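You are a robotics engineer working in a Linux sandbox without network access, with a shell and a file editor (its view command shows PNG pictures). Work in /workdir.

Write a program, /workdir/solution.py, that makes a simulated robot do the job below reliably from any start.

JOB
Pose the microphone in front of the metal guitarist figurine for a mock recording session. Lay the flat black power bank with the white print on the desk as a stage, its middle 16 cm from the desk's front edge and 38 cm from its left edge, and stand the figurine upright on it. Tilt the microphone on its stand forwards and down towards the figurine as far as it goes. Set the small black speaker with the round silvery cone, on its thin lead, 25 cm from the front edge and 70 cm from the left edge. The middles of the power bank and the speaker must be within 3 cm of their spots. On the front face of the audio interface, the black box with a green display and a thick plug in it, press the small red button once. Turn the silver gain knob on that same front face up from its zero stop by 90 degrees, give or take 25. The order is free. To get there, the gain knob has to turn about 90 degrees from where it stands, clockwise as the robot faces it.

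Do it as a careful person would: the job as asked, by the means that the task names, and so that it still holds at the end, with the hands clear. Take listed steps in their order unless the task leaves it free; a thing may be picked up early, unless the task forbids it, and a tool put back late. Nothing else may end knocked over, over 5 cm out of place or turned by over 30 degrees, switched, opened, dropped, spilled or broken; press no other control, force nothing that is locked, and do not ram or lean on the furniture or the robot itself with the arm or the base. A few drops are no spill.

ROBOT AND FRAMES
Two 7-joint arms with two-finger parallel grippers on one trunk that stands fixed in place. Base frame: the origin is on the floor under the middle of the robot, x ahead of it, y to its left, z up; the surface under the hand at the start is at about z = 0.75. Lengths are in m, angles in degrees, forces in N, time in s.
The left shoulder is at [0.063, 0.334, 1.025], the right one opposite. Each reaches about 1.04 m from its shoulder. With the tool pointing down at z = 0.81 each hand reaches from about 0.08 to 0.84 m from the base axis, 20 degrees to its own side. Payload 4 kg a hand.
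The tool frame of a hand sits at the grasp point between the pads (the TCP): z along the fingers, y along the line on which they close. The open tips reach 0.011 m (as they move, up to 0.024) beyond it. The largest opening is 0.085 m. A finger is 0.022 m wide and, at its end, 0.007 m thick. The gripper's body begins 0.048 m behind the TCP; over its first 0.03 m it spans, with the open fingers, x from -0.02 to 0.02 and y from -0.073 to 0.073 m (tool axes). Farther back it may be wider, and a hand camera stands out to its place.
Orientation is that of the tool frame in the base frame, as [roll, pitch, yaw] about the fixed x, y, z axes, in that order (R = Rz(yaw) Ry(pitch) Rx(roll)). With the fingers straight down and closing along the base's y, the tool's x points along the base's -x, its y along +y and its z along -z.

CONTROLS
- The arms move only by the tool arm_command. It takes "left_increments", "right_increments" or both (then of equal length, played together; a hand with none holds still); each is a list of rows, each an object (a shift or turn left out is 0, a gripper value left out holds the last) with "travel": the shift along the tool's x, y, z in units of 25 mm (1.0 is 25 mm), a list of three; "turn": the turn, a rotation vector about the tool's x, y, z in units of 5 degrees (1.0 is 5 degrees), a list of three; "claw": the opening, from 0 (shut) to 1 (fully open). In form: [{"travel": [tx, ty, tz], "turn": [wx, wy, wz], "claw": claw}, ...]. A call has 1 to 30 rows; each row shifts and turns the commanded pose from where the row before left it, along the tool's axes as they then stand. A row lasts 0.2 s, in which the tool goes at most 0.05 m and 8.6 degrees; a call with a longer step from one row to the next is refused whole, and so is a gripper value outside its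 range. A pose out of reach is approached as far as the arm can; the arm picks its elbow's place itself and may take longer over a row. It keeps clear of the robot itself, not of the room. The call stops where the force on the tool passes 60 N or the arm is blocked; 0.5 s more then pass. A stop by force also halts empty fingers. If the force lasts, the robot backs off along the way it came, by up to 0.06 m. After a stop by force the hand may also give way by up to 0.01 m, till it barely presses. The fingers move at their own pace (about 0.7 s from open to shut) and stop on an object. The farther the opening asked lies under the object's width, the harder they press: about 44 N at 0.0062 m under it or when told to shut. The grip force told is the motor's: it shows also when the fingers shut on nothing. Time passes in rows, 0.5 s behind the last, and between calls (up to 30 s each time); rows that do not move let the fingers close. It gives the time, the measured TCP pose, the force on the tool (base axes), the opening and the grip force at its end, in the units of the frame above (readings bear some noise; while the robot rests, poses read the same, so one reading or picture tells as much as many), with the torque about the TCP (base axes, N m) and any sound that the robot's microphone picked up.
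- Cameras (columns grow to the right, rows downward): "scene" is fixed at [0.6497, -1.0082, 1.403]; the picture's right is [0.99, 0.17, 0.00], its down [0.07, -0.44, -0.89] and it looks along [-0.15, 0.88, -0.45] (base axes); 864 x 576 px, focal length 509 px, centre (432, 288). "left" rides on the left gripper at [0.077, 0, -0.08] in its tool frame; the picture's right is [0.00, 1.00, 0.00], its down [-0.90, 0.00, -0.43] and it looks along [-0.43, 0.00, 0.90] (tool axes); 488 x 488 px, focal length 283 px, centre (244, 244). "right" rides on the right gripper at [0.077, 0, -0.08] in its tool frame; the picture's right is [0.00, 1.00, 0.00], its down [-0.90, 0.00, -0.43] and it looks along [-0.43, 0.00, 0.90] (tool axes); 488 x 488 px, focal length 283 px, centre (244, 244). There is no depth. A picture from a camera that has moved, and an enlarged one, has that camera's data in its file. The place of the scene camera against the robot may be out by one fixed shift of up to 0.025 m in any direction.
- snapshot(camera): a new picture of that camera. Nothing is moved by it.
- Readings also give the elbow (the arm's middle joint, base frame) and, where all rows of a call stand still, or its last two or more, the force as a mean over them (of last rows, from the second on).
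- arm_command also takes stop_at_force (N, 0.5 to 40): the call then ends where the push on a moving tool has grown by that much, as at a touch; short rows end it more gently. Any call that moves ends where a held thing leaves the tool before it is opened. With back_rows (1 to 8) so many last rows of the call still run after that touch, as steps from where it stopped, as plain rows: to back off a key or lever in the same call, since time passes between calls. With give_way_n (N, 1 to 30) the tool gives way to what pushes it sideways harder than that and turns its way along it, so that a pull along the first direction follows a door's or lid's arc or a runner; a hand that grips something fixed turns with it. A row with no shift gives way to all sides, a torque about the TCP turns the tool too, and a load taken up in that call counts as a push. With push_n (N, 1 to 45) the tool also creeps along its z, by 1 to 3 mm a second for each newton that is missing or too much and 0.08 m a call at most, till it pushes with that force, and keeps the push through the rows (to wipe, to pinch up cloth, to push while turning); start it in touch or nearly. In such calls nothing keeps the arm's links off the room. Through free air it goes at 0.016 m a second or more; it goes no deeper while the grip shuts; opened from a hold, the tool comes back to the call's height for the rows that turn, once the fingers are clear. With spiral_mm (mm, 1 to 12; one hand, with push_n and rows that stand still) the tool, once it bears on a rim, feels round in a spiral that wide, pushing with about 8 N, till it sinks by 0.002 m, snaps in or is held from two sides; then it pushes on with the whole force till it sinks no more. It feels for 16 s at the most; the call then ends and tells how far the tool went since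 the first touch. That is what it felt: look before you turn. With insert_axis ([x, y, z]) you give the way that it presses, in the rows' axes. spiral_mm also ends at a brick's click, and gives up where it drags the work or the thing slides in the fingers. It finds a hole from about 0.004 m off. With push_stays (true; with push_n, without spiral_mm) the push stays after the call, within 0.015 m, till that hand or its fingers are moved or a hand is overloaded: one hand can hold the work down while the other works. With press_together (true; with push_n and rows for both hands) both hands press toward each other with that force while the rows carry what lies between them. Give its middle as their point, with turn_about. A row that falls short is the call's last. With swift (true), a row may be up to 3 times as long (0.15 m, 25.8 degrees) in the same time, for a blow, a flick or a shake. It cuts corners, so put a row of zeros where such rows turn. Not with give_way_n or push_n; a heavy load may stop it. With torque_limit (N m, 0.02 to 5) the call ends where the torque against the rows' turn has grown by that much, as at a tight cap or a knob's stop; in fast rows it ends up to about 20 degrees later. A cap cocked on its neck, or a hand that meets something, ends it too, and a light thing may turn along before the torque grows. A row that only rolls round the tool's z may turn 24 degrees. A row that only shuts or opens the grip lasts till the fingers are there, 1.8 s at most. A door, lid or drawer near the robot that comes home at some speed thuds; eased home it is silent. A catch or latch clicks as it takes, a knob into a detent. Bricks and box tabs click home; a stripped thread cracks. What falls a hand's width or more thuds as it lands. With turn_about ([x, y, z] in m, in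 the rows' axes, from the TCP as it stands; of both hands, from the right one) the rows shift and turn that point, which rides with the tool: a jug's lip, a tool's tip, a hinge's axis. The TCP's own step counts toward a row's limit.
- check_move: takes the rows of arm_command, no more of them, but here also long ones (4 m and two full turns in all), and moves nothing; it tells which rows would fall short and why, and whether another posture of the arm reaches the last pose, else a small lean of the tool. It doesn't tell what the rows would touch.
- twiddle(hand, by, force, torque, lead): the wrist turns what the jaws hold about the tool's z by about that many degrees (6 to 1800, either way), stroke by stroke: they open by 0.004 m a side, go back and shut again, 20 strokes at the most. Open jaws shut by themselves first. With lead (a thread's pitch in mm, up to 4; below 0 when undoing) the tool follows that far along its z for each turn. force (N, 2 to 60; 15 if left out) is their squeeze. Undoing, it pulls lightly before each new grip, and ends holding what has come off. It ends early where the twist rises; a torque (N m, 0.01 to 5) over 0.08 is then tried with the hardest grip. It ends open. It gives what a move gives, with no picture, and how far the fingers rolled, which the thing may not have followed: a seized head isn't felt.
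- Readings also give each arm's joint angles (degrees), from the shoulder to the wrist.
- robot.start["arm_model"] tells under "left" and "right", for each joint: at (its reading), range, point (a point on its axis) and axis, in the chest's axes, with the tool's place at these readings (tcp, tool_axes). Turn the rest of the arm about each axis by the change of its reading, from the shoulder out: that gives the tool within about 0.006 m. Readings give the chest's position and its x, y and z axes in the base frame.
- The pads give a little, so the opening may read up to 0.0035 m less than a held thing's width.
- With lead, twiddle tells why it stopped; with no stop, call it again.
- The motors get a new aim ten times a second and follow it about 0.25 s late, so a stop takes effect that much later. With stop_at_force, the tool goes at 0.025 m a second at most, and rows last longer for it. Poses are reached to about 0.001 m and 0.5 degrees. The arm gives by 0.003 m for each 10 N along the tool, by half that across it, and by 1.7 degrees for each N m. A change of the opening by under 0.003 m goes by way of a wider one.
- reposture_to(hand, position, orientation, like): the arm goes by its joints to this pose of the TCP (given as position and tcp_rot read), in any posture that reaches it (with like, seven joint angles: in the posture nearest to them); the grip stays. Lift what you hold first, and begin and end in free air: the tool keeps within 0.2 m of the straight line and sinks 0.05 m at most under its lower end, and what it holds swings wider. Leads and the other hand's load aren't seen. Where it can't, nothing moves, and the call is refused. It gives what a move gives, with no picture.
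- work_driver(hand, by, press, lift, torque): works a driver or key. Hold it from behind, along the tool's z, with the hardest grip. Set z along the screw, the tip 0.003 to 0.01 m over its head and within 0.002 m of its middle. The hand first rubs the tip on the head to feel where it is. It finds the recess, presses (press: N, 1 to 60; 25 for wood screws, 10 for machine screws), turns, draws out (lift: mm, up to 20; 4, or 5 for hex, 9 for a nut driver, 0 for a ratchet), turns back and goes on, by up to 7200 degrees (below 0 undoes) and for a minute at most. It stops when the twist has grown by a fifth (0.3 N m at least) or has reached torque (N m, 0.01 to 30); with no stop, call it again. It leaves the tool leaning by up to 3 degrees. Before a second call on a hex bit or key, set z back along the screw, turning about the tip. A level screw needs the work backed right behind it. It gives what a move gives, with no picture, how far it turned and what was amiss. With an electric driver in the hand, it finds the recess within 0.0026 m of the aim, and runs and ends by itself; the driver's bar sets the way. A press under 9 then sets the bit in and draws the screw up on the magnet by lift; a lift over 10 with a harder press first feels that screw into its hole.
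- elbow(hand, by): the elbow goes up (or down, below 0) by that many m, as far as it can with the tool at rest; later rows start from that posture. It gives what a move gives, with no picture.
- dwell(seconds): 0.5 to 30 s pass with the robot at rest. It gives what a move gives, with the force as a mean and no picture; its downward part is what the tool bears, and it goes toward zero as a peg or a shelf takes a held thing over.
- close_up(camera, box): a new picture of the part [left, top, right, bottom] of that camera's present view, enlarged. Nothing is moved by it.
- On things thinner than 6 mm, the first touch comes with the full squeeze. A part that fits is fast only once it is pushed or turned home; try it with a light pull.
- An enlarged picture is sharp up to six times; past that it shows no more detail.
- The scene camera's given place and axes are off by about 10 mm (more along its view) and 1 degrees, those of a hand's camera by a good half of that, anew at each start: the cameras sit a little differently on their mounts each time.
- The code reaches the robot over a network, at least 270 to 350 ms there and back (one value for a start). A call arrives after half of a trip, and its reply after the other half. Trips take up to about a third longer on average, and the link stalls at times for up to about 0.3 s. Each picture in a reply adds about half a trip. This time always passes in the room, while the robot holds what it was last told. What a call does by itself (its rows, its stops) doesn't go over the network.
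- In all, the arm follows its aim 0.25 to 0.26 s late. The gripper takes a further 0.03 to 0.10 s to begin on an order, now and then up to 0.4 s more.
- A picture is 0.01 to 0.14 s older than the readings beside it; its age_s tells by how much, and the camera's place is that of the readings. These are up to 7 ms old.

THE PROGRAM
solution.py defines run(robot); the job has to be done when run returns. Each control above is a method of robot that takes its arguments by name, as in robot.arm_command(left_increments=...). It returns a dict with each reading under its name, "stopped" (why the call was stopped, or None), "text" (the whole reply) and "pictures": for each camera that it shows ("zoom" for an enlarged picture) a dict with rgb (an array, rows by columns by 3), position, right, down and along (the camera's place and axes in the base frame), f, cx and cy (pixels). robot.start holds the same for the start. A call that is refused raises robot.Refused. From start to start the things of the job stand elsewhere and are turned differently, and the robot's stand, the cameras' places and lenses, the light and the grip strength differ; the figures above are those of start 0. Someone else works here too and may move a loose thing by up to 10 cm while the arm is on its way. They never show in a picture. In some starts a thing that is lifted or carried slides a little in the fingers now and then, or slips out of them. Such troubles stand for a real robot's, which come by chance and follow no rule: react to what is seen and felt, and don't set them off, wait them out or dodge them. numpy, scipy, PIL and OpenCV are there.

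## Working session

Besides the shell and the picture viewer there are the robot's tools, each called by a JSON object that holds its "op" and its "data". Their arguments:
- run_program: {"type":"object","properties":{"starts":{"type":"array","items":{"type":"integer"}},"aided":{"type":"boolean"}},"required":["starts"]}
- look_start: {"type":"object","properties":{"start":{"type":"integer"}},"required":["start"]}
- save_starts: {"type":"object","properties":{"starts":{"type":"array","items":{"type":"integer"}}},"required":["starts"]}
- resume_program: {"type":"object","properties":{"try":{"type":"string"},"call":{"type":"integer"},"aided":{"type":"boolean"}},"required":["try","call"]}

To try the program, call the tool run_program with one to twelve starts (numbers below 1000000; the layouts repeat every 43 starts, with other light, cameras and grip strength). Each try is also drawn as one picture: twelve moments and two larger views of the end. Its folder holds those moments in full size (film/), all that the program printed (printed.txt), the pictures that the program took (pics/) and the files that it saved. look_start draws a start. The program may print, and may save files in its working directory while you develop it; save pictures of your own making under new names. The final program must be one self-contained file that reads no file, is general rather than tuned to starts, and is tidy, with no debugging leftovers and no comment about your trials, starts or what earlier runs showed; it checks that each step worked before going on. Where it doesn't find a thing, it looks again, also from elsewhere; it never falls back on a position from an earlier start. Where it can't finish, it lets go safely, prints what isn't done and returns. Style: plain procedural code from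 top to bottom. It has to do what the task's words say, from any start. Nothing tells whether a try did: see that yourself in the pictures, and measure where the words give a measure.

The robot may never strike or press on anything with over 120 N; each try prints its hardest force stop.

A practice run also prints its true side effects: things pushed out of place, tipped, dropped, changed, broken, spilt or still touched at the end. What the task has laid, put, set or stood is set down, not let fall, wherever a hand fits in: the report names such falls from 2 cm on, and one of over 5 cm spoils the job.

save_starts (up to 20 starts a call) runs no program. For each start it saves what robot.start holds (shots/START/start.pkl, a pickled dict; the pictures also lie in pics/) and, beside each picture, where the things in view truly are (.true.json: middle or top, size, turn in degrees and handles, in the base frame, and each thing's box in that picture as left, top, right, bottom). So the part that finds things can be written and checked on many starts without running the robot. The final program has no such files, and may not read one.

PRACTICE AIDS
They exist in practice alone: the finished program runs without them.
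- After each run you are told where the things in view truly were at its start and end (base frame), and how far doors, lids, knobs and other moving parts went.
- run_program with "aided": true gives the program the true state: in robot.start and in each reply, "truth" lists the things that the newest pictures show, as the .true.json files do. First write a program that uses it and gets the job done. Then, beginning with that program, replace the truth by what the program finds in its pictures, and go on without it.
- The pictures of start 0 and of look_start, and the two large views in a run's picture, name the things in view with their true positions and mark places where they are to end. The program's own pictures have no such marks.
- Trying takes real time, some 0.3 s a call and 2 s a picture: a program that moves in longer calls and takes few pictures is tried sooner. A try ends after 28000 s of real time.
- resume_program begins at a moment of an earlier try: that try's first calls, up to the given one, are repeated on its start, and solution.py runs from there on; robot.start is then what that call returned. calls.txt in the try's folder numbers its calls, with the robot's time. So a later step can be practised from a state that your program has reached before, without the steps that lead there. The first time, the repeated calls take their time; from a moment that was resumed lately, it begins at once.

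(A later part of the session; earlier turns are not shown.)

```bash
cd /workdir && wc -l dev/sol.py && sed -n 1,330p dev/sol.py
```

```text
854 dev/sol.py
"""Sets the desk up for a mock recording session.

Things are found by fitting their outlines to the edges in the hand cameras' pictures.
A pose is [x, y, z, yaw] in the base frame, in metres and degrees; outlines are given in millimetres.
"""
import itertools

import cv2
import numpy as np
from scipy.optimize import least_squares
from scipy.spatial.transform import Rotation

X, Y, UP = np.eye(3)
DESK_Z = 0.75
STAGE_SPOT = (0.16, 0.38)       # from the desk's front edge, from its left edge
SPEAKER_SPOT = (0.25, 0.70)
TOLERANCE = 0.016
GAIN_TURN = 90
RAISED, LOWERED = 20, 65        # the microphone's tilt from the upright at its two stops

OPEN = 0.085
CLEAR_Z = 1.0                   # from here up, the fingers pass over the figurine
REACH = 0.655                   # from the shoulder, at that height with the fingers down
SHOULDER = {'left': np.array([0.063, 0.334]), 'right': np.array([0.063, -0.334])}
CAMERA = np.array([0.077, 0, -0.08])
FINGER_EDGE = np.array([0.0095, 0, 0.023])      # the tip's edge that leads when the tool leans forwards
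GRIPPER_IN_PICTURE = np.array([[0, 355], [100, 280], [170, 280], [170, 370], [135, 420], [353, 420], [318, 370],
                               [318, 280], [388, 280], [488, 355], [488, 488], [0, 488]])
FAINT = 0.04                    # edges of less contrast than this count less
CLUTTER = 0.45                  # ground with a greater share of edges is not bare desk
LOOKOUT_Z = 1.12
LOOKOUTS = {'left': [(0.44, 0.08, 0), (0.48, 0.32, 0)],         # x, y, lean; a hand waits at its last one
            'right': [(0.44, -0.12, 0), (0.56, -0.40, 15)]}

reading = {}    # the robot's newest reply
aim = {}        # hand: commanded position and orientation
mount = {}      # hand: its camera's place from the TCP (camera axes) and the correction of its axes
places = {}     # name: pose, as last seen
progress = {}   # what a repeated step has to know of its earlier attempts


class Trouble(Exception):
    """A step did not work out."""


# ---------------------------------------------------------------- geometry

def turn(axis, degrees):
    return Rotation.from_rotvec(np.multiply.outer(degrees, axis), degrees=True).as_matrix()


def wrap(degrees, period=360):
    return (degrees + period / 2) % period - period / 2


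def apart(a, b):
    return np.linalg.norm(a[..., :2] - b[..., :2], axis=-1)


def world(pose, millimetres):
    """Points on a thing, in the base frame."""
    return pose[:3] + np.asarray(millimetres) / 1000 @ turn(UP, pose[3]).T


def on_desk(from_front, from_left, height=0.0):
    return world(places['desk'], np.array([from_front, -from_left, height]) * 1000)


def tool(heading=0, lean=0, roll=0):
    """Fingers down, then swung towards the heading by lean; at roll 0 the camera is on the far side."""
    return turn(UP, heading) @ turn(Y, -lean) @ turn(UP, roll) @ np.diag([1, -1, -1])


# ---------------------------------------------------------------- outlines
# A row holds a point, the way the edge runs there, and the radius by which the edge stands off the point.

def line(start, end, count, radius=0.0):
    way = np.subtract(end, start)
    points = start + np.outer((np.arange(count) + 0.5) / count, way)
    return np.c_[points, np.tile(way, (count, 1)), np.full(count, radius)] / 1000


def rod(start, end, count, radius):
    return np.vstack([line(start, end, count, radius), line(end, start, count, radius)])


def ring(centre, axis, count, radius):
    spokes = radius * turn(axis, np.arange(count) * 360 / count) @ Y
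    return np.c_[centre + spokes, np.cross(axis, spokes), np.zeros(count)] / 1000


def ball(centre, count, radius):
    slopes = np.degrees(np.arcsin(np.linspace(-0.98, 0.98, count)))
    ways = radius * turn(UP, np.arange(count) * 137.5) @ turn(Y, slopes) @ X
    return np.c_[np.tile(centre, (count, 1)), ways, np.full(count, radius)] / 1000


def rectangle(centre, length, width, count, radius=0.0):
    x, y = length / 2 - radius, width / 2 - radius
    corners = np.add(centre, [(x, y, 0), (-x, y, 0), (-x, -y, 0), (x, -y, 0)])
    return np.vstack([line(corners[i - 1], corners[i], count, radius) for i in range(4)])


def open_finger(side):
    pad, seam, back = side * 42.5, side * 43.7, side * 49.1
    return np.vstack([line((11, seam, -25), (11, seam, 7), 8), line((11, back, -25), (11, back, 7), 8),
                      line((-11, pad, -25), (-11, pad, 7), 8), line((-7, pad, 11), (7, pad, 11), 8),
                      line((11, seam, -26.2), (11, back, -26.2), 4), line((9.7, pad, 10), (9.7, back, 10), 4)])


def microphone_head(tilt):
    """The middle of the head, with the line from the swivel to it tilted forwards from the upright."""
    return 308 * UP + turn(Y, -tilt) @ (123 * UP)


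HEAD_RADIUS = 23.8
KNOB = np.array([-6, 0, 24.5])          # on the interface: x into its front face, y to the left
BUTTON = np.array([-5, -21.7, 24])
OUTLINES = {
    'fingers': [open_finger(1), open_finger(-1)],
    'power bank': [rectangle((0, 0, 9), 99.5, 66, 12, 10)],
    'speaker': [np.vstack([rectangle((0, 0, 15), 29, 30.5, 6), rectangle((0, 0, 1), 29, 30.5, 6)]),
                ring((0, -1.9, 15.8), UP, 36, 9)],
    'figurine': [rectangle((-2.8, 0, 2), 66.3, 46, 10), ring((0, 0, 170.5), UP, 32, 13.8),
                 np.vstack([rod((55, -12.8, 137.5), (0, -12.5, 86.6), 10, 2.5),
                            ball((45.4, -5.6, 120), 8, 5), ball((11.4, 1.6, 84.5), 8, 7.6)])],
    'interface': [np.vstack([line((3.7, -48, 47), (3.7, 55, 47), 10), line((1.1, -48, 44.2), (1.1, 55, 44.2), 10),
                             line((111.6, -48, 46), (111.6, 55, 46), 8), line((1, -48, 4.6), (1, 25, 4.6), 6)]),
                  np.vstack([line((5, -49.6, 40), (100, -49.6, 40), 10, 8), line((100, 57.1, 36.8), (5, 57.1, 36.8), 10, 9),
                             line((-1, -56.8, 12), (-1, -56.8, 36), 5), line((-1, 63.2, 12), (-1, 63.2, 36), 5)]),
                  np.vstack([ring((49, 23.9, 58), UP, 16, 11.5), ring((-12.1, 0, 24.9), X, 12, 7.6),
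                             rod((-2, 0, 24.5), (-11, 0, 24.5), 4, 7.4), ring((-4.1, -21.6, 24.6), X, 8, 3.8)])],
    'microphone': [ball(microphone_head(RAISED), 50, HEAD_RADIUS),
                   np.vstack([rod((0, 0, 168), (0, 0, 248), 15, 6.1), rod((0, 0, 50), (0, 0, 148), 10, 13)])],
}
LEAST_AGREEMENT = {'fingers': (0.3, 0.3), 'power bank': (0.35,), 'speaker': (0.08, 0.65), 'figurine': (0.1, 0.2, 0.08),
                   'interface': (0.4, 0.3, 0.2), 'microphone': (0.35, 0.25)}
BANK_THICKNESS = 0.02
# The TCP's height over a thing's foot to grip it and to look at it, its width, the opening to pass round it,
# and how high over the desk it is carried.
GRASPS = {'power bank': dict(height=0.021, view=0.25, width=0.066, opening=OPEN, lift=0.015),
          'figurine': dict(height=0.166, view=0.25, width=0.0275, opening=0.07, lift=0.038),
          'speaker': dict(height=0.027, view=0.14, width=0.031, opening=0.052, lift=0.015)}


# ---------------------------------------------------------------- pictures

def measured(hand):
    rotation = Rotation.from_euler('xyz', reading[hand + '_tcp_rot'], degrees=True)
    return np.array(reading[hand + '_position']), rotation.as_matrix()


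def edge_field(rgb, free, blur):
    """Each pixel's edge direction as a doubled angle, whatever the contrast, and whether the pixel counts."""
    image = cv2.GaussianBlur(np.sqrt(rgb.astype(np.float32) / 255 + 0.03), (0, 0), blur)
    gy, gx = np.gradient(image, axis=(0, 1))
    xx, yy, xy = (gx * gx).sum(2), (gy * gy).sum(2), (gx * gy).sum(2)
    power = xx + yy + 1e-9
    norm = np.sqrt(power * (cv2.dilate(power, np.ones((3, 3))) + (FAINT / blur) ** 2))
    return np.dstack([(xx - yy) / norm, 2 * xy / norm, np.ones_like(xx)]) * free[..., None]


def with_edges(view, free):
    return dict(view, free=free, soft=edge_field(view['rgb'], free, 1.8), sharp=edge_field(view['rgb'], free, 0.8))


def make_view(hand, picture, enlarged=False):
    free = np.ones(picture['rgb'].shape[:2], np.uint8)
    if not enlarged:
        cv2.fillPoly(free, [GRIPPER_IN_PICTURE], 0)
    axes = Rotation.from_matrix(np.c_[picture['right'], picture['down'], picture['along']]).as_matrix()
    tcp, orientation = measured(hand)
    return with_edges(dict(hand=hand, rgb=picture['rgb'], tcp=tcp, tool=orientation, given_axes=axes,
                           f=float(picture['f']), centre=np.float32([picture['cx'], picture['cy']]) - 0.5), free)


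def mounted(view):
    """The view with its camera's calibrated place and axes."""
    offset, correction = mount[view['hand']]
    axes = view['given_axes'] @ correction
    return dict(view, axes=axes, eye=view['tcp'] + axes @ offset)


def snap(robot, hand):
    reading.update(robot.snapshot(camera=hand))
    aim[hand] = measured(hand)
    return make_view(hand, reading['pictures'][hand])


def look(robot, hand):
    return mounted(snap(robot, hand))


def enlarge(robot, view, point, half):
    u, v = np.clip(pixels(view, point), half, len(view['rgb']) - half).astype(int).tolist()
    reading.update(robot.close_up(camera=view['hand'], box=[u - half, v - half, u + half, v + half]))
    return mounted(make_view(view['hand'], reading['pictures']['zoom'], enlarged=True))


def pixels(view, points):
    local = (points - view['eye']) @ view['axes']
    return local[..., :2] / np.maximum(local[..., 2:], 1e-3) * view['f'] + view['centre']


def colours(view, points):
    """The colours at a list of points; NaN where they are not in the picture."""
    image = np.where(view['free'][..., None], np.float32(view['rgb']), np.nan)
    at = np.float32(pixels(view, points))[None]
    return cv2.remap(image, at, None, cv2.INTER_LINEAR, borderValue=[np.nan] * 3)[0]


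# ---------------------------------------------------------------- fitting outlines

def evidence(views, outline, poses, field):
    """For each pose, the outline's fit to the edges summed over the pictures, and in how many of them it lies."""
    poses, outline = np.atleast_2d(poses), np.float32(outline)
    spins = np.float32(turn(UP, poses[:, 3]))
    total = seen = 0
    for view in views:
        into = np.float32(view['axes'].T) @ spins
        origins = np.float32((poses[:, :3] - view['eye']) @ view['axes'])
        x, y, z = (into @ outline[:, :3].T + origins[..., None]).swapaxes(0, 1)
        u, v, w = (into @ outline[:, 3:6].T).swapaxes(0, 1)
        a, b, c = y * w - z * v, z * u - x * w, x * v - y * u       # square to the edge and to the line of sight
        across = a * a + b * b + 1e-18
        out = outline[:, 6] / np.sqrt(across + c * c)
        scale = view['f'] / np.maximum(z + out * c, 1e-3)
        edges = cv2.remap(view[field], (x + out * a) * scale + view['centre'][0],
                          (y + out * b) * scale + view['centre'][1], cv2.INTER_LINEAR)
        total = total + ((edges[..., 0] * (a * a - b * b) + edges[..., 1] * 2 * a * b) / across).mean(1)
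        seen = seen + edges[..., 2].mean(1)
    return total, np.maximum(seen, 0.8)


def agreement(views, outline, poses, field='sharp'):
    """For each pose, how well the outline lies on the pictures' edges: 1 at best, about 0 by chance."""
    return np.divide(*evidence(views, outline, poses, field))


def certainty(views, outline, poses, field='sharp'):
    """The agreement, counting for more where several pictures share it."""
    total, seen = evidence(views, outline, poses, field)
    return total / np.sqrt(seen)


def stands_free(views, poses):
    """For each pose, whether the desk round it is mostly bare."""
    around = poses[:, None, :3] + ring((0, 0, 0), UP, 24, 75)[:, :3]
    edges = np.hstack([cv2.remap(view['soft'], np.float32(pixels(view, around)), None, cv2.INTER_LINEAR) for view in views])
    return np.hypot(edges[..., 0], edges[..., 1]).sum(1) < CLUTTER * edges[..., 2].sum(1)


def refine(views, outline, pose, spread):
    random = np.random.default_rng(0)
    for shrink in 0.7 ** np.arange(8):
        poses = np.vstack([pose, pose + random.normal(size=(300, 4)) * spread * shrink])
        pose = poses[agreement(views, outline, poses).argmax()]
    return pose


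def grid(middle, reach, step):
    """Poses that reach so far to each side of a middle pose, one row for each place."""
    ticks = [np.arange(-(r // s), r // s + 1) * s if r else [0] for r, s in zip(reach, step)]
    return middle + np.stack(np.meshgrid(*ticks), -1).reshape(-1, len(ticks[3]), 4)


def candidates(views, outline, poses, step, count):
    """The best fitting of the poses that are not neighbours, each refined."""
    poses, sparse = poses.reshape(-1, 4), outline[::max(1, len(outline) // 40)]
    scores = np.hstack([[]] + [certainty(views, sparse, poses[i:i + 2000], 'soft') for i in range(0, len(poses), 2000)])
    found = []
    while len(found) < count and np.isfinite(scores).any():
        best = poses[scores.argmax()]
        found.append(refine(views, outline, best, 0.6 * np.array(step)))
        scores[(abs(poses - best) <= 2.5 * np.array(step)).all(1)] = -np.inf
    return found


def brightness(view, pose, outline, percentile=50):
    greys = colours(view, world(pose, outline[:, :3] * 1000)).mean(1)
    return np.nanpercentile(greys, percentile) if np.isfinite(greys).mean() > 0.5 else np.nan


def looks_right(view, name, pose):
    """Whether the colours suit the thing."""
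    if name == 'power bank':
        top, around = rectangle((0, 0, 20), 84, 54, 8), rectangle((0, 0, 0), 140, 106, 8)
        return brightness(view, pose, top) < 0.7 * brightness(view, pose, around, 30)
    if name == 'speaker':
        cone, case = ring((0, -1.9, 16), UP, 8, 4), ring((0, -1.9, 16), UP, 16, 12)
        return brightness(view, pose, cone) > 1.8 * brightness(view, pose, case)
    if name == 'interface':
        red, green, _ = colours(view, world(pose, line((0, -12, 37), (0, 7, 37), 20)[:, :3] * 1000)).mean(0)
        return green > 1.15 * red
    return True


def best_pose(views, name, poses, step):
    """The thing's pose, searched for among those of a grid, or None. Each part of its outline has to show."""
    parts = OUTLINES[name]
    poses = [pose for pose in candidates(views, np.vstack(parts), poses, step, 16)
             if all(agreement(views, part, pose)[0] > least for part, least in zip(parts, LEAST_AGREEMENT[name]))
             and any(looks_right(view, name, pose) for view in views)]
    return max(poses, key=lambda pose: sum(certainty(views, part, pose)[0] for part in parts), default=None)


def find(views, name, middle, reach, step):
    return best_pose(views, name, grid(middle, reach, step), step)


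# ---------------------------------------------------------------- moving

def follow(robot, hand, poses, step=0.04, **options):
    """Moves the tool through the poses. Returns whether a touch that was asked for ended the move."""
    rows = []
    position, orientation = aim[hand]
    for target, facing in poses:
        swing = Rotation.from_matrix(orientation.T @ facing).as_rotvec(degrees=True)
        count = int(max(np.linalg.norm(target - position) / step, np.linalg.norm(swing) / 8)) + 1
        for _ in range(count):
            travel = orientation.T @ (target - position) / count
            rows.append({'travel': (travel / 0.025).tolist(), 'turn': (swing / count / 5).tolist()})
            orientation = orientation @ Rotation.from_rotvec(swing / count, degrees=True).as_matrix()
        position = target
    for i in range(0, len(rows), 30):
        reading.update(robot.arm_command(**{hand + '_increments': rows[i:i + 30]}, **options))
        if reading['stopped']:
            aim[hand] = measured(hand)
            if 'stop_at_force' in options and 'force' in reading['stopped']:
                return True
```

```bash
cd /workdir && cat dev/debug.py && cat dev/mk.sh && ls runs | tail -20
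```

```text
# ================= development wrapper =================
import inspect, pickle, time
_run, _find = run, find
_log = open('log.txt', 'w')
_n = [0, 0]
def L(*a): print(*a, file=_log, flush=True)
def _who(): return '/'.join([f.function for f in inspect.stack(0)[2:] if f.function in globals() and f.function not in ('run', 'attempt', 'move', 'follow', 'snap', 'look')][:2][::-1])
def _brief(r):
    out = []
    for t in r.get('truth', []):
        if t['name'] in ('power bank', 'guitarist figurine', 'small speaker'): out.append(f"{t['name'][0]}{t['centre']}{t['yaw']:.0f}/{t['tilt']}".replace(' ', ''))
        if t['name'] in ('microphone', 'gain knob', 'phantom power button'): out.append(f"{t['name'][:2]}{t['now']}")
    return ' '.join(out)
def find(views, name, middle, reach, step, *a, **k):
    t = time.time(); p = _find(views, name, middle, reach, step, *a, **k)
    L('   FIND', name, len(views), None if p is None else (p.round(4).tolist(), [round(float(agreement(views, q, p)[0]), 2) for q in OUTLINES[name]]), '%.1fs' % (time.time() - t))
    return p
def _traced(f):
    def g(*a, **k):
        r = f(*a, **k); L('   ', f.__name__.upper(), np.round(r, 4).tolist() if r is not None else r); return r
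    g.__name__ = f.__name__
    return g
for _f in ('pointer_angle', 'button_glow', 'button_is_lit', 'head_tilt', 'desk_corner', 'parking_place'):
    if _f in globals(): globals()[_f] = _traced(globals()[_f])
class _Robot:
    def __init__(s, r): s.r = r; s.start = r.start; s.Refused = r.Refused; s.last = ''
    def __getattr__(s, name):
        def call(**k):
            r = getattr(s.r, name)(**k); _n[0] += 1
            h = k.get('camera') or k.get('hand') or ('left' if 'left_increments' in k else 'right')
            if name in ('snapshot', 'close_up'):
                fn = '%03d_%s.pkl' % (_n[0], _who().replace('/', '-'))
                pickle.dump(dict(pic=r['pictures']['zoom' if name == 'close_up' else h], hand=h, state={a: b for a, b in {**reading, **r}.items() if a != 'pictures'}, places=dict(places), mount=dict(mount)), open(fn, 'wb'))
                L(_n[0], 'PIC', fn)
            else:
                b = _brief(r)
                L(_n[0], f"{r['clock']:.0f}", _who(), h[0], r[h + '_position'], 'F', r[h + '_contact_force'], 'w', r[h + '_width'], 'q', np.round(r[h + '_joint angles']).astype(int).tolist(), 'e', np.round(r[h + '_elbow'], 2).tolist(), b if b != s.last else '', r['stopped'] or '', [l for l in r['text'].split('\n') if not l.startswith(('left', 'right', 'chest', 'clock', 'stopped'))] or '')
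                s.last = b
            return {a: b for a, b in r.items() if a != 'truth'}
        return call
def run(robot):
    for h in SHOULDER:
        if h in robot.start.get('pictures', {}):
            pickle.dump(dict(pic=robot.start['pictures'][h], hand=h, state={a: b for a, b in robot.start.items() if a != 'pictures'}), open('000_start%s.pkl' % h, 'wb'))
    _run(_Robot(robot))
cd /workdir; cat dev/sol.py dev/debug.py "$@" > solution.py; python3 -m py_compile solution.py
009_start5
010_start5
011_start5
012_start5
013_start5
014_start132
014_start53
014_start55
014_start56
014_start57
014_start59
014_start60
014_start62
014_start86
014_start92
015_start0
015_start11
015_start13
015_start18
015_start6
```

```bash
cd /workdir && sed -n 330,600p dev/sol.py
```

```text
                return True
            raise Trouble(reading['stopped'])
    if np.linalg.norm(measured(hand)[0] - position) > 0.02 + 0.001 * force(hand):
        aim[hand] = measured(hand)
        raise Trouble(f'the {hand} hand fell short')
    aim[hand] = position, orientation
    return False


def move(robot, hand, position, orientation=None, **options):
    orientation = aim[hand][1] if orientation is None else orientation
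    return follow(robot, hand, [(np.array(position, float), orientation)], **options)


def settle(robot, hand):
    """Makes up for what the last move has left between the tool and its aim."""
    position, orientation = aim[hand]
    if np.linalg.norm(position - measured(hand)[0]) > 0.0012:
        aim[hand] = measured(hand)[0], orientation
        move(robot, hand, position)


def force(hand):
    return np.linalg.norm(reading[hand + '_contact_force'])


def claw(robot, hand, opening):
    reading.update(robot.arm_command(**{hand + '_increments': [{'claw': opening / OPEN}]}))
    return reading[hand + '_width']


def above(hand, point):
    """The nearest place over a point that the hand reaches at the clear height."""
    way = point[:2] - SHOULDER[hand]
    return np.r_[SHOULDER[hand] + way * min(1, REACH / np.linalg.norm(way)), CLEAR_Z]


def rise(robot, hand):
    position = aim[hand][0]
    if position[2] < CLEAR_Z - 0.005:
        move(robot, hand, position + min(0.065, CLEAR_Z - position[2]) * UP, step=0.02)
        move(robot, hand, above(hand, position))


def go_to_lookout(robot, hand, index=-1, ahead=0):
    x, y, lean = LOOKOUTS[hand][index]
    rise(robot, hand)
    move(robot, hand, (x + 0.05 * ahead, y - 0.05 * ahead, LOOKOUT_Z), tool(0, lean + 14 * ahead))


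def go_home(robot, hand):
    """Takes the hand up and back to where it waits, open and with the elbow high."""
    rise(robot, hand)
    move(robot, hand, aim[hand][0], tool(bearing(hand, aim[hand][0])))
    go_to_lookout(robot, hand)
    claw(robot, hand, OPEN)


# ---------------------------------------------------------------- cameras and desk

def camera_offset(views):
    """The camera's place from the TCP in its own axes, from where the open fingers show."""
    in_tool = [with_edges(dict(view, eye=CAMERA, axes=view['tool'].T @ view['given_axes']), np.ones_like(view['free']))
               for view in views]
    shift = find(in_tool, 'fingers', np.zeros(4), (0.027, 0.027, 0.03, 0), (0.0015, 0.0015, 0.0015, 0))
    if shift is None:
        raise Trouble('a hand camera does not show the fingers')
    return np.mean([(CAMERA - shift[:3]) @ view['axes'] for view in in_tool], axis=0)


def calibrate(views):
    """Finds how each hand camera sits: the lines of sight to a detail in two pictures have to meet."""
    offsets = {hand: camera_offset([view for view in views if view['hand'] == hand]) for hand in SHOULDER}
    sift = cv2.SIFT_create(contrastThreshold=0.02, enable_precise_upscale=True)
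    rays, details, pairs = [], [], []
    for view in views:
        points, described = sift.detectAndCompute(view['rgb'], cv2.erode(view['free'], np.ones((25, 25))))
        rays.append(np.c_[(cv2.KeyPoint_convert(points) - view['centre']) / view['f'], np.ones(len(points))])
        details.append(described)
    for i, j in itertools.combinations(range(len(views)), 2):
        matches = [a for a, b in cv2.BFMatcher().knnMatch(details[i], details[j], k=2) if a.distance < 0.7 * b.distance]
        if len(matches) > 5 and apart(views[i]['tcp'], views[j]['tcp']) > 0.05:
            pairs.append((i, j, rays[i][[m.queryIdx for m in matches]], rays[j][[m.trainIdx for m in matches]]))

    def misses(tilts):
        for hand, tilt in zip(SHOULDER, tilts.reshape(2, 3)):
            mount[hand] = offsets[hand], Rotation.from_rotvec(tilt).as_matrix()
        placed, gaps = [mounted(view) for view in views], [30 * tilts]
        for i, j, first, second in pairs:
            normals = np.cross(placed[j]['eye'] - placed[i]['eye'], first @ placed[i]['axes'].T)
            gaps.append(placed[j]['f'] * (normals @ placed[j]['axes'] * second).sum(1) / np.linalg.norm(normals, axis=1))
        return np.concatenate(gaps)

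    tilts = np.zeros(6)
    for tolerance in (3, 0.6):
        tilts = least_squares(misses, tilts, loss='cauchy', f_scale=tolerance, x_scale=0.01).x
    misses(tilts)


def first_edge(views, pieces, start, way):
    """Shifts a line from the start pose along a way until all its pieces lie on an edge."""
    poses = start + np.outer(np.arange(0, 0.65, 0.001), np.r_[turn(UP, start[3]) @ way, 0])
    scores = np.array([agreement(views, piece, poses) for piece in pieces])
    whole = np.flatnonzero((scores.min(0) > 0.15) & (scores.mean(0) > 0.28))
    if not len(whole):
        raise Trouble("an edge of the desk is not in sight")
    return poses[whole[0] + scores.mean(0)[whole[0]:whole[0] + 6].argmax()]


def desk_corner(views):
    """The pose of the desk's front left corner."""
    front = line((0, -400, 0), (0, 400, 0), 60)
    step = (0.002, 0, 0, 0.5)
    lines = candidates(views, front, grid((0.25, 0, DESK_Z, 0), (0.2, 0, 0, 12), step), step, 8)
    lines = [pose for pose in lines if agreement(views, front, pose)[0] > 0.35]
    if not lines:
        raise Trouble("the desk's front edge is not in sight")
    pose = max(lines, key=lambda pose: pose[0])
    return first_edge(views, np.split(line((20, 0, 0), (230, 0, 0), 45), 3), pose + [0, 0.2, 0, 0], Y)


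def get_bearings(robot):
    views = [] if aim else [make_view(hand, robot.start['pictures'][hand]) for hand in SHOULDER]
    for hand, side in (('left', 1), ('right', -1)):
        aim[hand] = measured(hand)
        move(robot, hand, (0.46, 0.3 * side, 1.15), tool(0, 0, -90 * side))
        views.append(snap(robot, hand))
    views += lookout_views(robot, ahead=0 if len(views) > 2 else 1)
    calibrate(views)
    views = [mounted(view) for view in views]
    places['desk'] = desk_corner(views)


def lookout_views(robot, ahead):
    views = []
    for hand in LOOKOUTS:
        for index in range(len(LOOKOUTS[hand])):
            go_to_lookout(robot, hand, index, ahead)
            views.append(snap(robot, hand))
    return views


def locate(views, name):
    """Searches the bare desk for a thing; the figurine may stand on the power bank too."""
    step = {'power bank': (0.006, 0.006, 0, 16), 'figurine': (0.004, 0.004, 0, 18), 'speaker': (0.004, 0.004, 0, 60)}[name]
    poses = grid(np.r_[on_desk(0.28, 0.64), 0], (0.28, 0.55, 0, 90 if name == 'power bank' else 180), step)
    poses = np.vstack([some[stands_free(views, some[:, 0])] for some in np.array_split(poses, 4)])
    if name == 'figurine' and places['power bank'] is not None:
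        poses = np.vstack([poses, grid(top_of(places['power bank']), (0.05, 0.05, 0, 180), step)])
    return best_pose(views, name, poses, step)


def survey(robot):
    """Looks over the desk for the loose things, and again from elsewhere if one is missing."""
    views, missing = [], list(GRASPS)
    for ahead in (0, 1):
        views += [mounted(view) for view in lookout_views(robot, ahead)]
        for name in missing:
            places[name] = locate(views, name)
        missing = [name for name in missing if places[name] is None]
        if not missing:
            return


# ---------------------------------------------------------------- power bank, figurine and speaker

def top_of(bank):
    """The pose in which the figurine stands on the power bank, facing the back of the desk."""
    return np.r_[bank[:2], bank[2] + BANK_THICKNESS, 90 + wrap(bank[3] - 90, 180)]


def bearing(hand, point):
    x, y = point[:2] - SHOULDER[hand]
    return np.degrees(np.arctan2(y, x))


def plan_route(hand, name, goal, roll=None):
    """The poses of the thing's foot on its way to the goal, each with the tool's roll for its yaw."""
    start = places[name]
    first, last = bearing(hand, start), bearing(hand, goal)
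    rolls = first + wrap(start[3] - first + np.array([0, 180])) if roll is None else [roll]
    period = 360 if name == 'figurine' else 180
    swings = [0] if name == 'speaker' else wrap(goal[3] - start[3], period) + np.array([-period, 0, period])
    roll, swing = min(itertools.product(rolls, swings),
                      key=lambda way: max(abs(way[0] - first), abs(way[0] + way[1] - last)) + 0.3 * abs(way[1]))
    count = int(max(apart(start, goal) / 0.018, abs(swing) / 7)) + 2
    return np.linspace(np.r_[start[:3], roll], np.r_[goal[:3], roll + swing], count)


def room_beside(route, figurine):
    """The least gap between the figurine and the hand, camera included, on a route low over the desk."""
    limbs = [(72, -12, 0), (52, -12, 0), (52, 2, 0), (-50, -12, 0)]
    rim = world(figurine, limbs + [(x, y, 0) for x in (30, -3, -36) for y in (23, 0, -23)])
    local = ((rim - route[:, None, :3]) @ turn(UP, route[:, 3]))[..., :2]
    boxes = [((0, 0), (0.02, 0.075)), ((0.022, 0), (0.083, 0.048))]
    return min(np.linalg.norm(np.maximum(abs(local - middle) - half, 0), axis=-1).min() for middle, half in boxes)


def parking_place(route):
    """The nearest free place for the figurine that is clear of the route and in the left hand's reach."""
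    figurine, speaker = places['figurine'], places['speaker']
    spots = [np.r_[on_desk(u, v), figurine[3]] for u in np.arange(0.07, 0.21, 0.015) for v in np.arange(0.12, 1, 0.015)]
    spots = [spot for spot in spots if 0.3 < apart(spot, SHOULDER['left']) < REACH - 0.01
             and room_beside(route, spot) > 0.04 and (speaker is None or apart(spot, speaker) > 0.09)]
    if not spots:
        raise Trouble('there is no free place for the figurine')
    return min(spots, key=lambda spot: apart(spot, figurine))


def grasp_pose(hand, name, pose, height):
    """Fingers down over a pose of a route; they lean outwards just enough to reach a far thing."""
    heading = bearing(hand, places[name])
    excess = np.clip(apart(places[name], SHOULDER[hand]) - 0.68, 0, 0.13)
    return pose[:3] + height * UP, tool(heading, np.degrees(np.arcsin(excess / 0.31)), pose[3] - heading)


def check_place(robot, hand, name):
    """Takes a close look at a thing, which has to be about where it was last seen."""
    seen = find([look(robot, hand)], name, places[name], (0.06, 0.06, 0, 180), (0.002, 0.002, 0, 10))
    if seen is None or apart(seen, places[name]) > 0.012:
        raise Trouble(f'the {name} is not where it was')
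    places[name] = seen


def pick(robot, hand, name, pose):
    """Grips the thing at the first pose of a route. Returns the tool's roll, as set by looks on the way down."""
    grasp = GRASPS[name]
    move(robot, hand, above(hand, pose), tool((bearing(hand, pose) + pose[3]) / 2))
    for height in (grasp['view'], grasp['height'] + 0.035):
        move(robot, hand, *grasp_pose(hand, name, pose, height), step=0.03)
        check_place(robot, hand, name)
        pose = np.r_[places[name][:3], pose[3] + wrap(places[name][3] - pose[3], 180)]
    claw(robot, hand, grasp['opening'])
    move(robot, hand, *grasp_pose(hand, name, pose, height))
    if move(robot, hand, *grasp_pose(hand, name, pose, grasp['height']), step=0.005, stop_at_force=6):
        raise Trouble(f'the fingers met something beside the {name}')
    settle(robot, hand)
    if abs(claw(robot, hand, 0) - grasp['width']) > 0.004:
        raise Trouble(f'the {name} is not between the fingers')
    return pose[3]


def set_down(robot, hand, name):
    """Lowers what the hand still holds until it touches."""
    if reading[hand + '_width'] > 0.01:
        x, y, _ = aim[hand][0]
        move(robot, hand, (x, y, DESK_Z + GRASPS[name]['height'] - 0.005), step=0.002, stop_at_force=4)


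def bring(robot, hand, name, route):
    """Takes the held thing along the route, low over the desk, or back if the stage has gone from under it."""
    grasp = GRASPS[name]
    poses = [grasp_pose(hand, name, pose, DESK_Z - pose[2] + grasp['height'] + grasp['lift']) for pose in route]
    try:
        move(robot, hand, *poses[0], step=0.01)
        if reading[hand + '_width'] < 0.01:
            raise Trouble(f'the {name} slipped out')
        follow(robot, hand, poses[1:])
        if route[-1, 2] > DESK_Z + 0.01:
            try:
                check_place(robot, hand, 'power bank')
            except Trouble:
                follow(robot, hand, poses[::-1])
                raise
        move(robot, hand, *poses[-1])
        settle(robot, hand)
    finally:
        set_down(robot, hand, name)


def carry(robot, name, goal):
```

```bash
cd /workdir && sed -n 600,860p dev/sol.py
```

```text
def carry(robot, name, goal):
    """Moves a thing to its goal, or half way if the left hand does not reach it. The figurine makes way first."""
    start = places[name]
    hand = 'right' if name == 'speaker' else 'left'
    if hand == 'left' and apart(start, SHOULDER[hand]) > REACH:
        hand, goal = 'right', np.r_[(start[:2] + goal[:2]) / 2, DESK_Z, start[3]]
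    route = plan_route(hand, name, goal)
    if name != 'figurine' and places['figurine'] is not None and room_beside(route, places['figurine']) < 0.02:
        return carry(robot, 'figurine', parking_place(route))
    try:
        roll = pick(robot, hand, name, route[0])
        bring(robot, hand, name, plan_route(hand, name, goal, roll))
    finally:
        claw(robot, hand, GRASPS[name]['opening'])
        go_home(robot, hand)


def misplaced():
    """The loose things that were not seen at their goals, each with its goal."""
    bank = places['power bank']
    goals = {'power bank': np.r_[on_desk(*STAGE_SPOT), 90], 'figurine': None,
             'speaker': np.r_[on_desk(*SPEAKER_SPOT), 0]}
    if bank is not None and apart(bank, goals['power bank']) < TOLERANCE:
        goals['figurine'] = top_of(bank)
    return {name: goal for name, goal in goals.items()
            if goal is None or places[name] is None or np.linalg.norm((places[name] - goal)[:3]) > TOLERANCE}


def arrange_things(robot):
    for _ in range(6):
        survey(robot)
        jobs = [(name, goal) for name, goal in misplaced().items() if goal is not None and places[name] is not None]
        if not jobs:
            break
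        carry(robot, *jobs[0])
    if misplaced():
        raise Trouble('not seen in place: ' + ', '.join(misplaced()))


# ---------------------------------------------------------------- audio interface

def at_panel(point, twist=0.0):
    """The tool pose with the fingers' leading edge at a point of the interface, twisted about the knob's axis.

    The tool leans forwards no more than the reach calls for, which keeps the wrist bent and steady."""
    pose = places['interface']
    knob, spin = world(pose, KNOB), turn(turn(UP, pose[3]) @ X, twist)
    orientation = tool(pose[3], np.interp(apart(knob, SHOULDER['right']), (0.8, 0.98), (31, 48)))
    return knob + spin @ (world(pose, point) - knob - orientation @ FINGER_EDGE), spin @ orientation


def look_at_panel(robot):
    """Draws back to look at the interface. Returns an enlarged view of its knob and button."""
    move(robot, 'right', *at_panel(KNOB + (-90, 0, 80)), step=0.025)
    view = look(robot, 'right')
    views = [enlarge(robot, view, world(places['interface'], (20, 3, 35)), 115)]
    pose = find(views, 'interface', places['interface'], (0.024, 0.024, 0, 12), (0.002, 0.002, 0, 3))
    if pose is None:
        raise Trouble('the interface is not where it was')
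    places['interface'] = pose
    return enlarge(robot, view, world(pose, (KNOB + BUTTON) / 2), 42)


def locate_interface(robot):
    views = []
    for from_left in (0.72, 0.9, 0.6):
        move(robot, 'right', on_desk(0.38, from_left, 0.3), tool(0, 34))
        views.append(look(robot, 'right'))
        pose = find(views, 'interface', np.r_[on_desk(0.58, 0.7), 0], (0.25, 0.4, 0, 48), (0.005, 0.005, 0, 8))
        if pose is not None:
            places['interface'] = pose
            return
    raise Trouble('the interface is not in sight')


def leave_panel(robot):
    position, orientation = aim['right']
    if position[2] < CLEAR_Z:
        move(robot, 'right', position - 0.04 * orientation[:, 2], step=0.01)
        move(robot, 'right', np.r_[position[:2] - 0.15 * orientation[:2, 2], CLEAR_Z + 0.04])
    go_to_lookout(robot, 'right')
    claw(robot, 'right', OPEN)


def pointer_angle(view):
    """Where the white line on the knob points, clockwise from straight up."""
    pose, middle = places['interface'], KNOB - 7.2 * X
    angles = np.arange(0, 360, 2)
    shifts = list(itertools.product([0], np.arange(-1.5, 1.6, 0.25), np.arange(-3, 3.1, 0.5)))
    poses = np.c_[world(pose, shifts), np.full(len(shifts), pose[3])]
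    scores = [agreement([view], rod(middle + 2.3 * way, middle + 6.3 * way, 8, 0.6), poses, 'soft').max()
              for way in turn(X, angles) @ UP]
    return angles[np.argmax(scores)]


def twist_knob(robot, degrees):
    """Turns the knob in short strokes, as the desk leaves the hand little room to swing."""
    grip = KNOB + (1, 0, 1)
    strokes = int(np.ceil(abs(degrees) / 31))
    twists = 8 + np.linspace(-0.5, 0.5, 7) * degrees / strokes
    claw(robot, 'right', 0.024)
    move(robot, 'right', *at_panel(grip - 18 * X, twists[0]), step=0.015)
    settle(robot, 'right')
    if move(robot, 'right', *at_panel(grip, twists[0]), step=0.003, stop_at_force=4):
        raise Trouble('the fingers met something beside the knob')
    for _ in range(strokes):
        settle(robot, 'right')
        try:
            if abs(claw(robot, 'right', 0.012) - 0.015) > 0.002:
                raise Trouble('the knob is not between the fingers')
            follow(robot, 'right', [at_panel(grip, twist) for twist in twists[1:]])
        finally:
            claw(robot, 'right', 0.023)
        follow(robot, 'right', [at_panel(grip, twist) for twist in twists[-2::-1]])
    move(robot, 'right', *at_panel(grip - 18 * X, twists[0]), step=0.006)


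def turn_gain_up(robot):
    try:
        locate_interface(robot)
        for _ in range(4):
            pointer = pointer_angle(look_at_panel(robot))
            missing = wrap(progress.setdefault('zero', pointer) + GAIN_TURN - pointer)
            if abs(missing) < 14:
                return
            twist_knob(robot, missing)
        raise Trouble('the knob does not follow the fingers')
    finally:
        leave_panel(robot)


def button_is_lit(view):
    return brightness(view, places['interface'], ring(BUTTON + X, X, 12, 1.5)) > 110


def tap_button(robot):
    """Goes a little deeper each time until the button clicks: a shove would make the light box bounce on the fingers."""
    claw(robot, 'right', 0)
    move(robot, 'right', *at_panel(BUTTON - 15 * X), step=0.015)
    settle(robot, 'right')
    move(robot, 'right', *at_panel(BUTTON - 5 * X), step=0.005)
    settle(robot, 'right')
    for depth in np.arange(0.5, 7, 0.5):
        follow(robot, 'right', [at_panel(BUTTON + x * X) for x in (depth - 2.5, depth, depth, -5)])
        if 'click' in reading['text']:
            break


def press_button(robot):
    try:
        locate_interface(robot)
        lit = button_is_lit(look_at_panel(robot))
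        if lit == progress.setdefault('lit', lit):
            tap_button(robot)
            if button_is_lit(look_at_panel(robot)) == lit:
                raise Trouble("the button's light has not changed")
    finally:
        leave_panel(robot)


# ---------------------------------------------------------------- microphone

def at_head(tilt, back=0.0):
    """The tool pose in which the upper of the open fingers lies on the microphone's head."""
    pose = places['microphone']
    orientation = tool(pose[3], 39 + 0.3 * tilt, -90)
    return world(pose, microphone_head(tilt)) + orientation @ (0, 0.019, 0.01 - back), orientation


def locate_microphone(robot):
    views = []
    for from_left in (0.58, 0.42, 0.7):
        move(robot, 'left', on_desk(0.3, from_left, 0.43), tool(0, 50, -90))
        views.append(look(robot, 'left'))
        pose = find(views, 'microphone', np.r_[on_desk(0.55, 0.42), 0], (0.17, 0.3, 0, 60), (0.003, 0.003, 0, 10))
        if pose is not None and len(views) > 1:
            break
    else:
        raise Trouble('the microphone is not in sight')
    move(robot, 'left', world(pose, microphone_head(RAISED)) + (-0.08, 0.08, 0.07), tool(-20, 45))
    views.append(look(robot, 'left'))
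    pose = find(views, 'microphone', pose, (0.03, 0.03, 0, 30), (0.002, 0.002, 0, 3))
    if pose is None:
        raise Trouble('the microphone is not where it was')
    places['microphone'] = pose


def head_tilt(robot):
    """Looks at the microphone from just outside its swing."""
    move(robot, 'left', *at_head(40, 0.12))
    views, tilts = [look(robot, 'left')], np.arange(0, 90)
    scores = [agreement(views, ball(microphone_head(tilt), 50, HEAD_RADIUS), places['microphone'], 'soft')[0]
              for tilt in tilts]
    if max(scores) < 0.15:
        raise Trouble("the microphone's head is not in sight")
    return tilts[np.argmax(scores)]


def push_head_down(robot, start):
    """Draws the head along its arc until it stays behind while the force grows."""
    tilt = start - 8
    move(robot, 'left', *at_head(tilt, 0.09))
    try:
        move(robot, 'left', *at_head(tilt), step=0.02)
        for tilt in range(start, LOWERED + 25, 2):
            before = measured('left')[0]
            move(robot, 'left', *at_head(tilt), step=0.006)
            stalled = np.linalg.norm(measured('left')[0] - before) < 0.0015
            if force('left') > (33 if stalled else 42):
                return
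        raise Trouble('the microphone did not come to a stop')
    finally:
        tilt = min(tilt, LOWERED) - 8
        follow(robot, 'left', [at_head(tilt), at_head(tilt, 0.09)], step=0.015)


def tilt_microphone(robot):
    try:
        rise(robot, 'left')
        if 'microphone' not in places:
            locate_microphone(robot)
        push_head_down(robot, head_tilt(robot))
        if head_tilt(robot) < LOWERED - 4:
            raise Trouble('the microphone is not all the way down')
    finally:
        go_to_lookout(robot, 'left', 0)
        go_to_lookout(robot, 'left')


# ---------------------------------------------------------------- the job

def attempt(robot, step):
    """Tries a step up to four times. Returns what went wrong the last time, or None once it has worked."""
    for _ in range(4):
        try:
            return step(robot)
        except (Trouble, robot.Refused) as error:
            trouble = f"{step.__name__.replace('_', ' ')}: {error}"
            print('Trouble in', trouble)
    return trouble


def run(robot):
    for record in (reading, aim, mount, places, progress):
        record.clear()
    reading.update(robot.start)
    if attempt(robot, get_bearings):
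        print('Not done: the whole job, for the desk was not found.')
        return
    steps = (arrange_things, turn_gain_up, press_button, tilt_microphone, arrange_things)
    troubles = {step: attempt(robot, step) for step in steps}
    for trouble in filter(None, troubles.values()):
        print('Not done:', trouble)
    if not any(troubles.values()):
        print('The job is done.')
```

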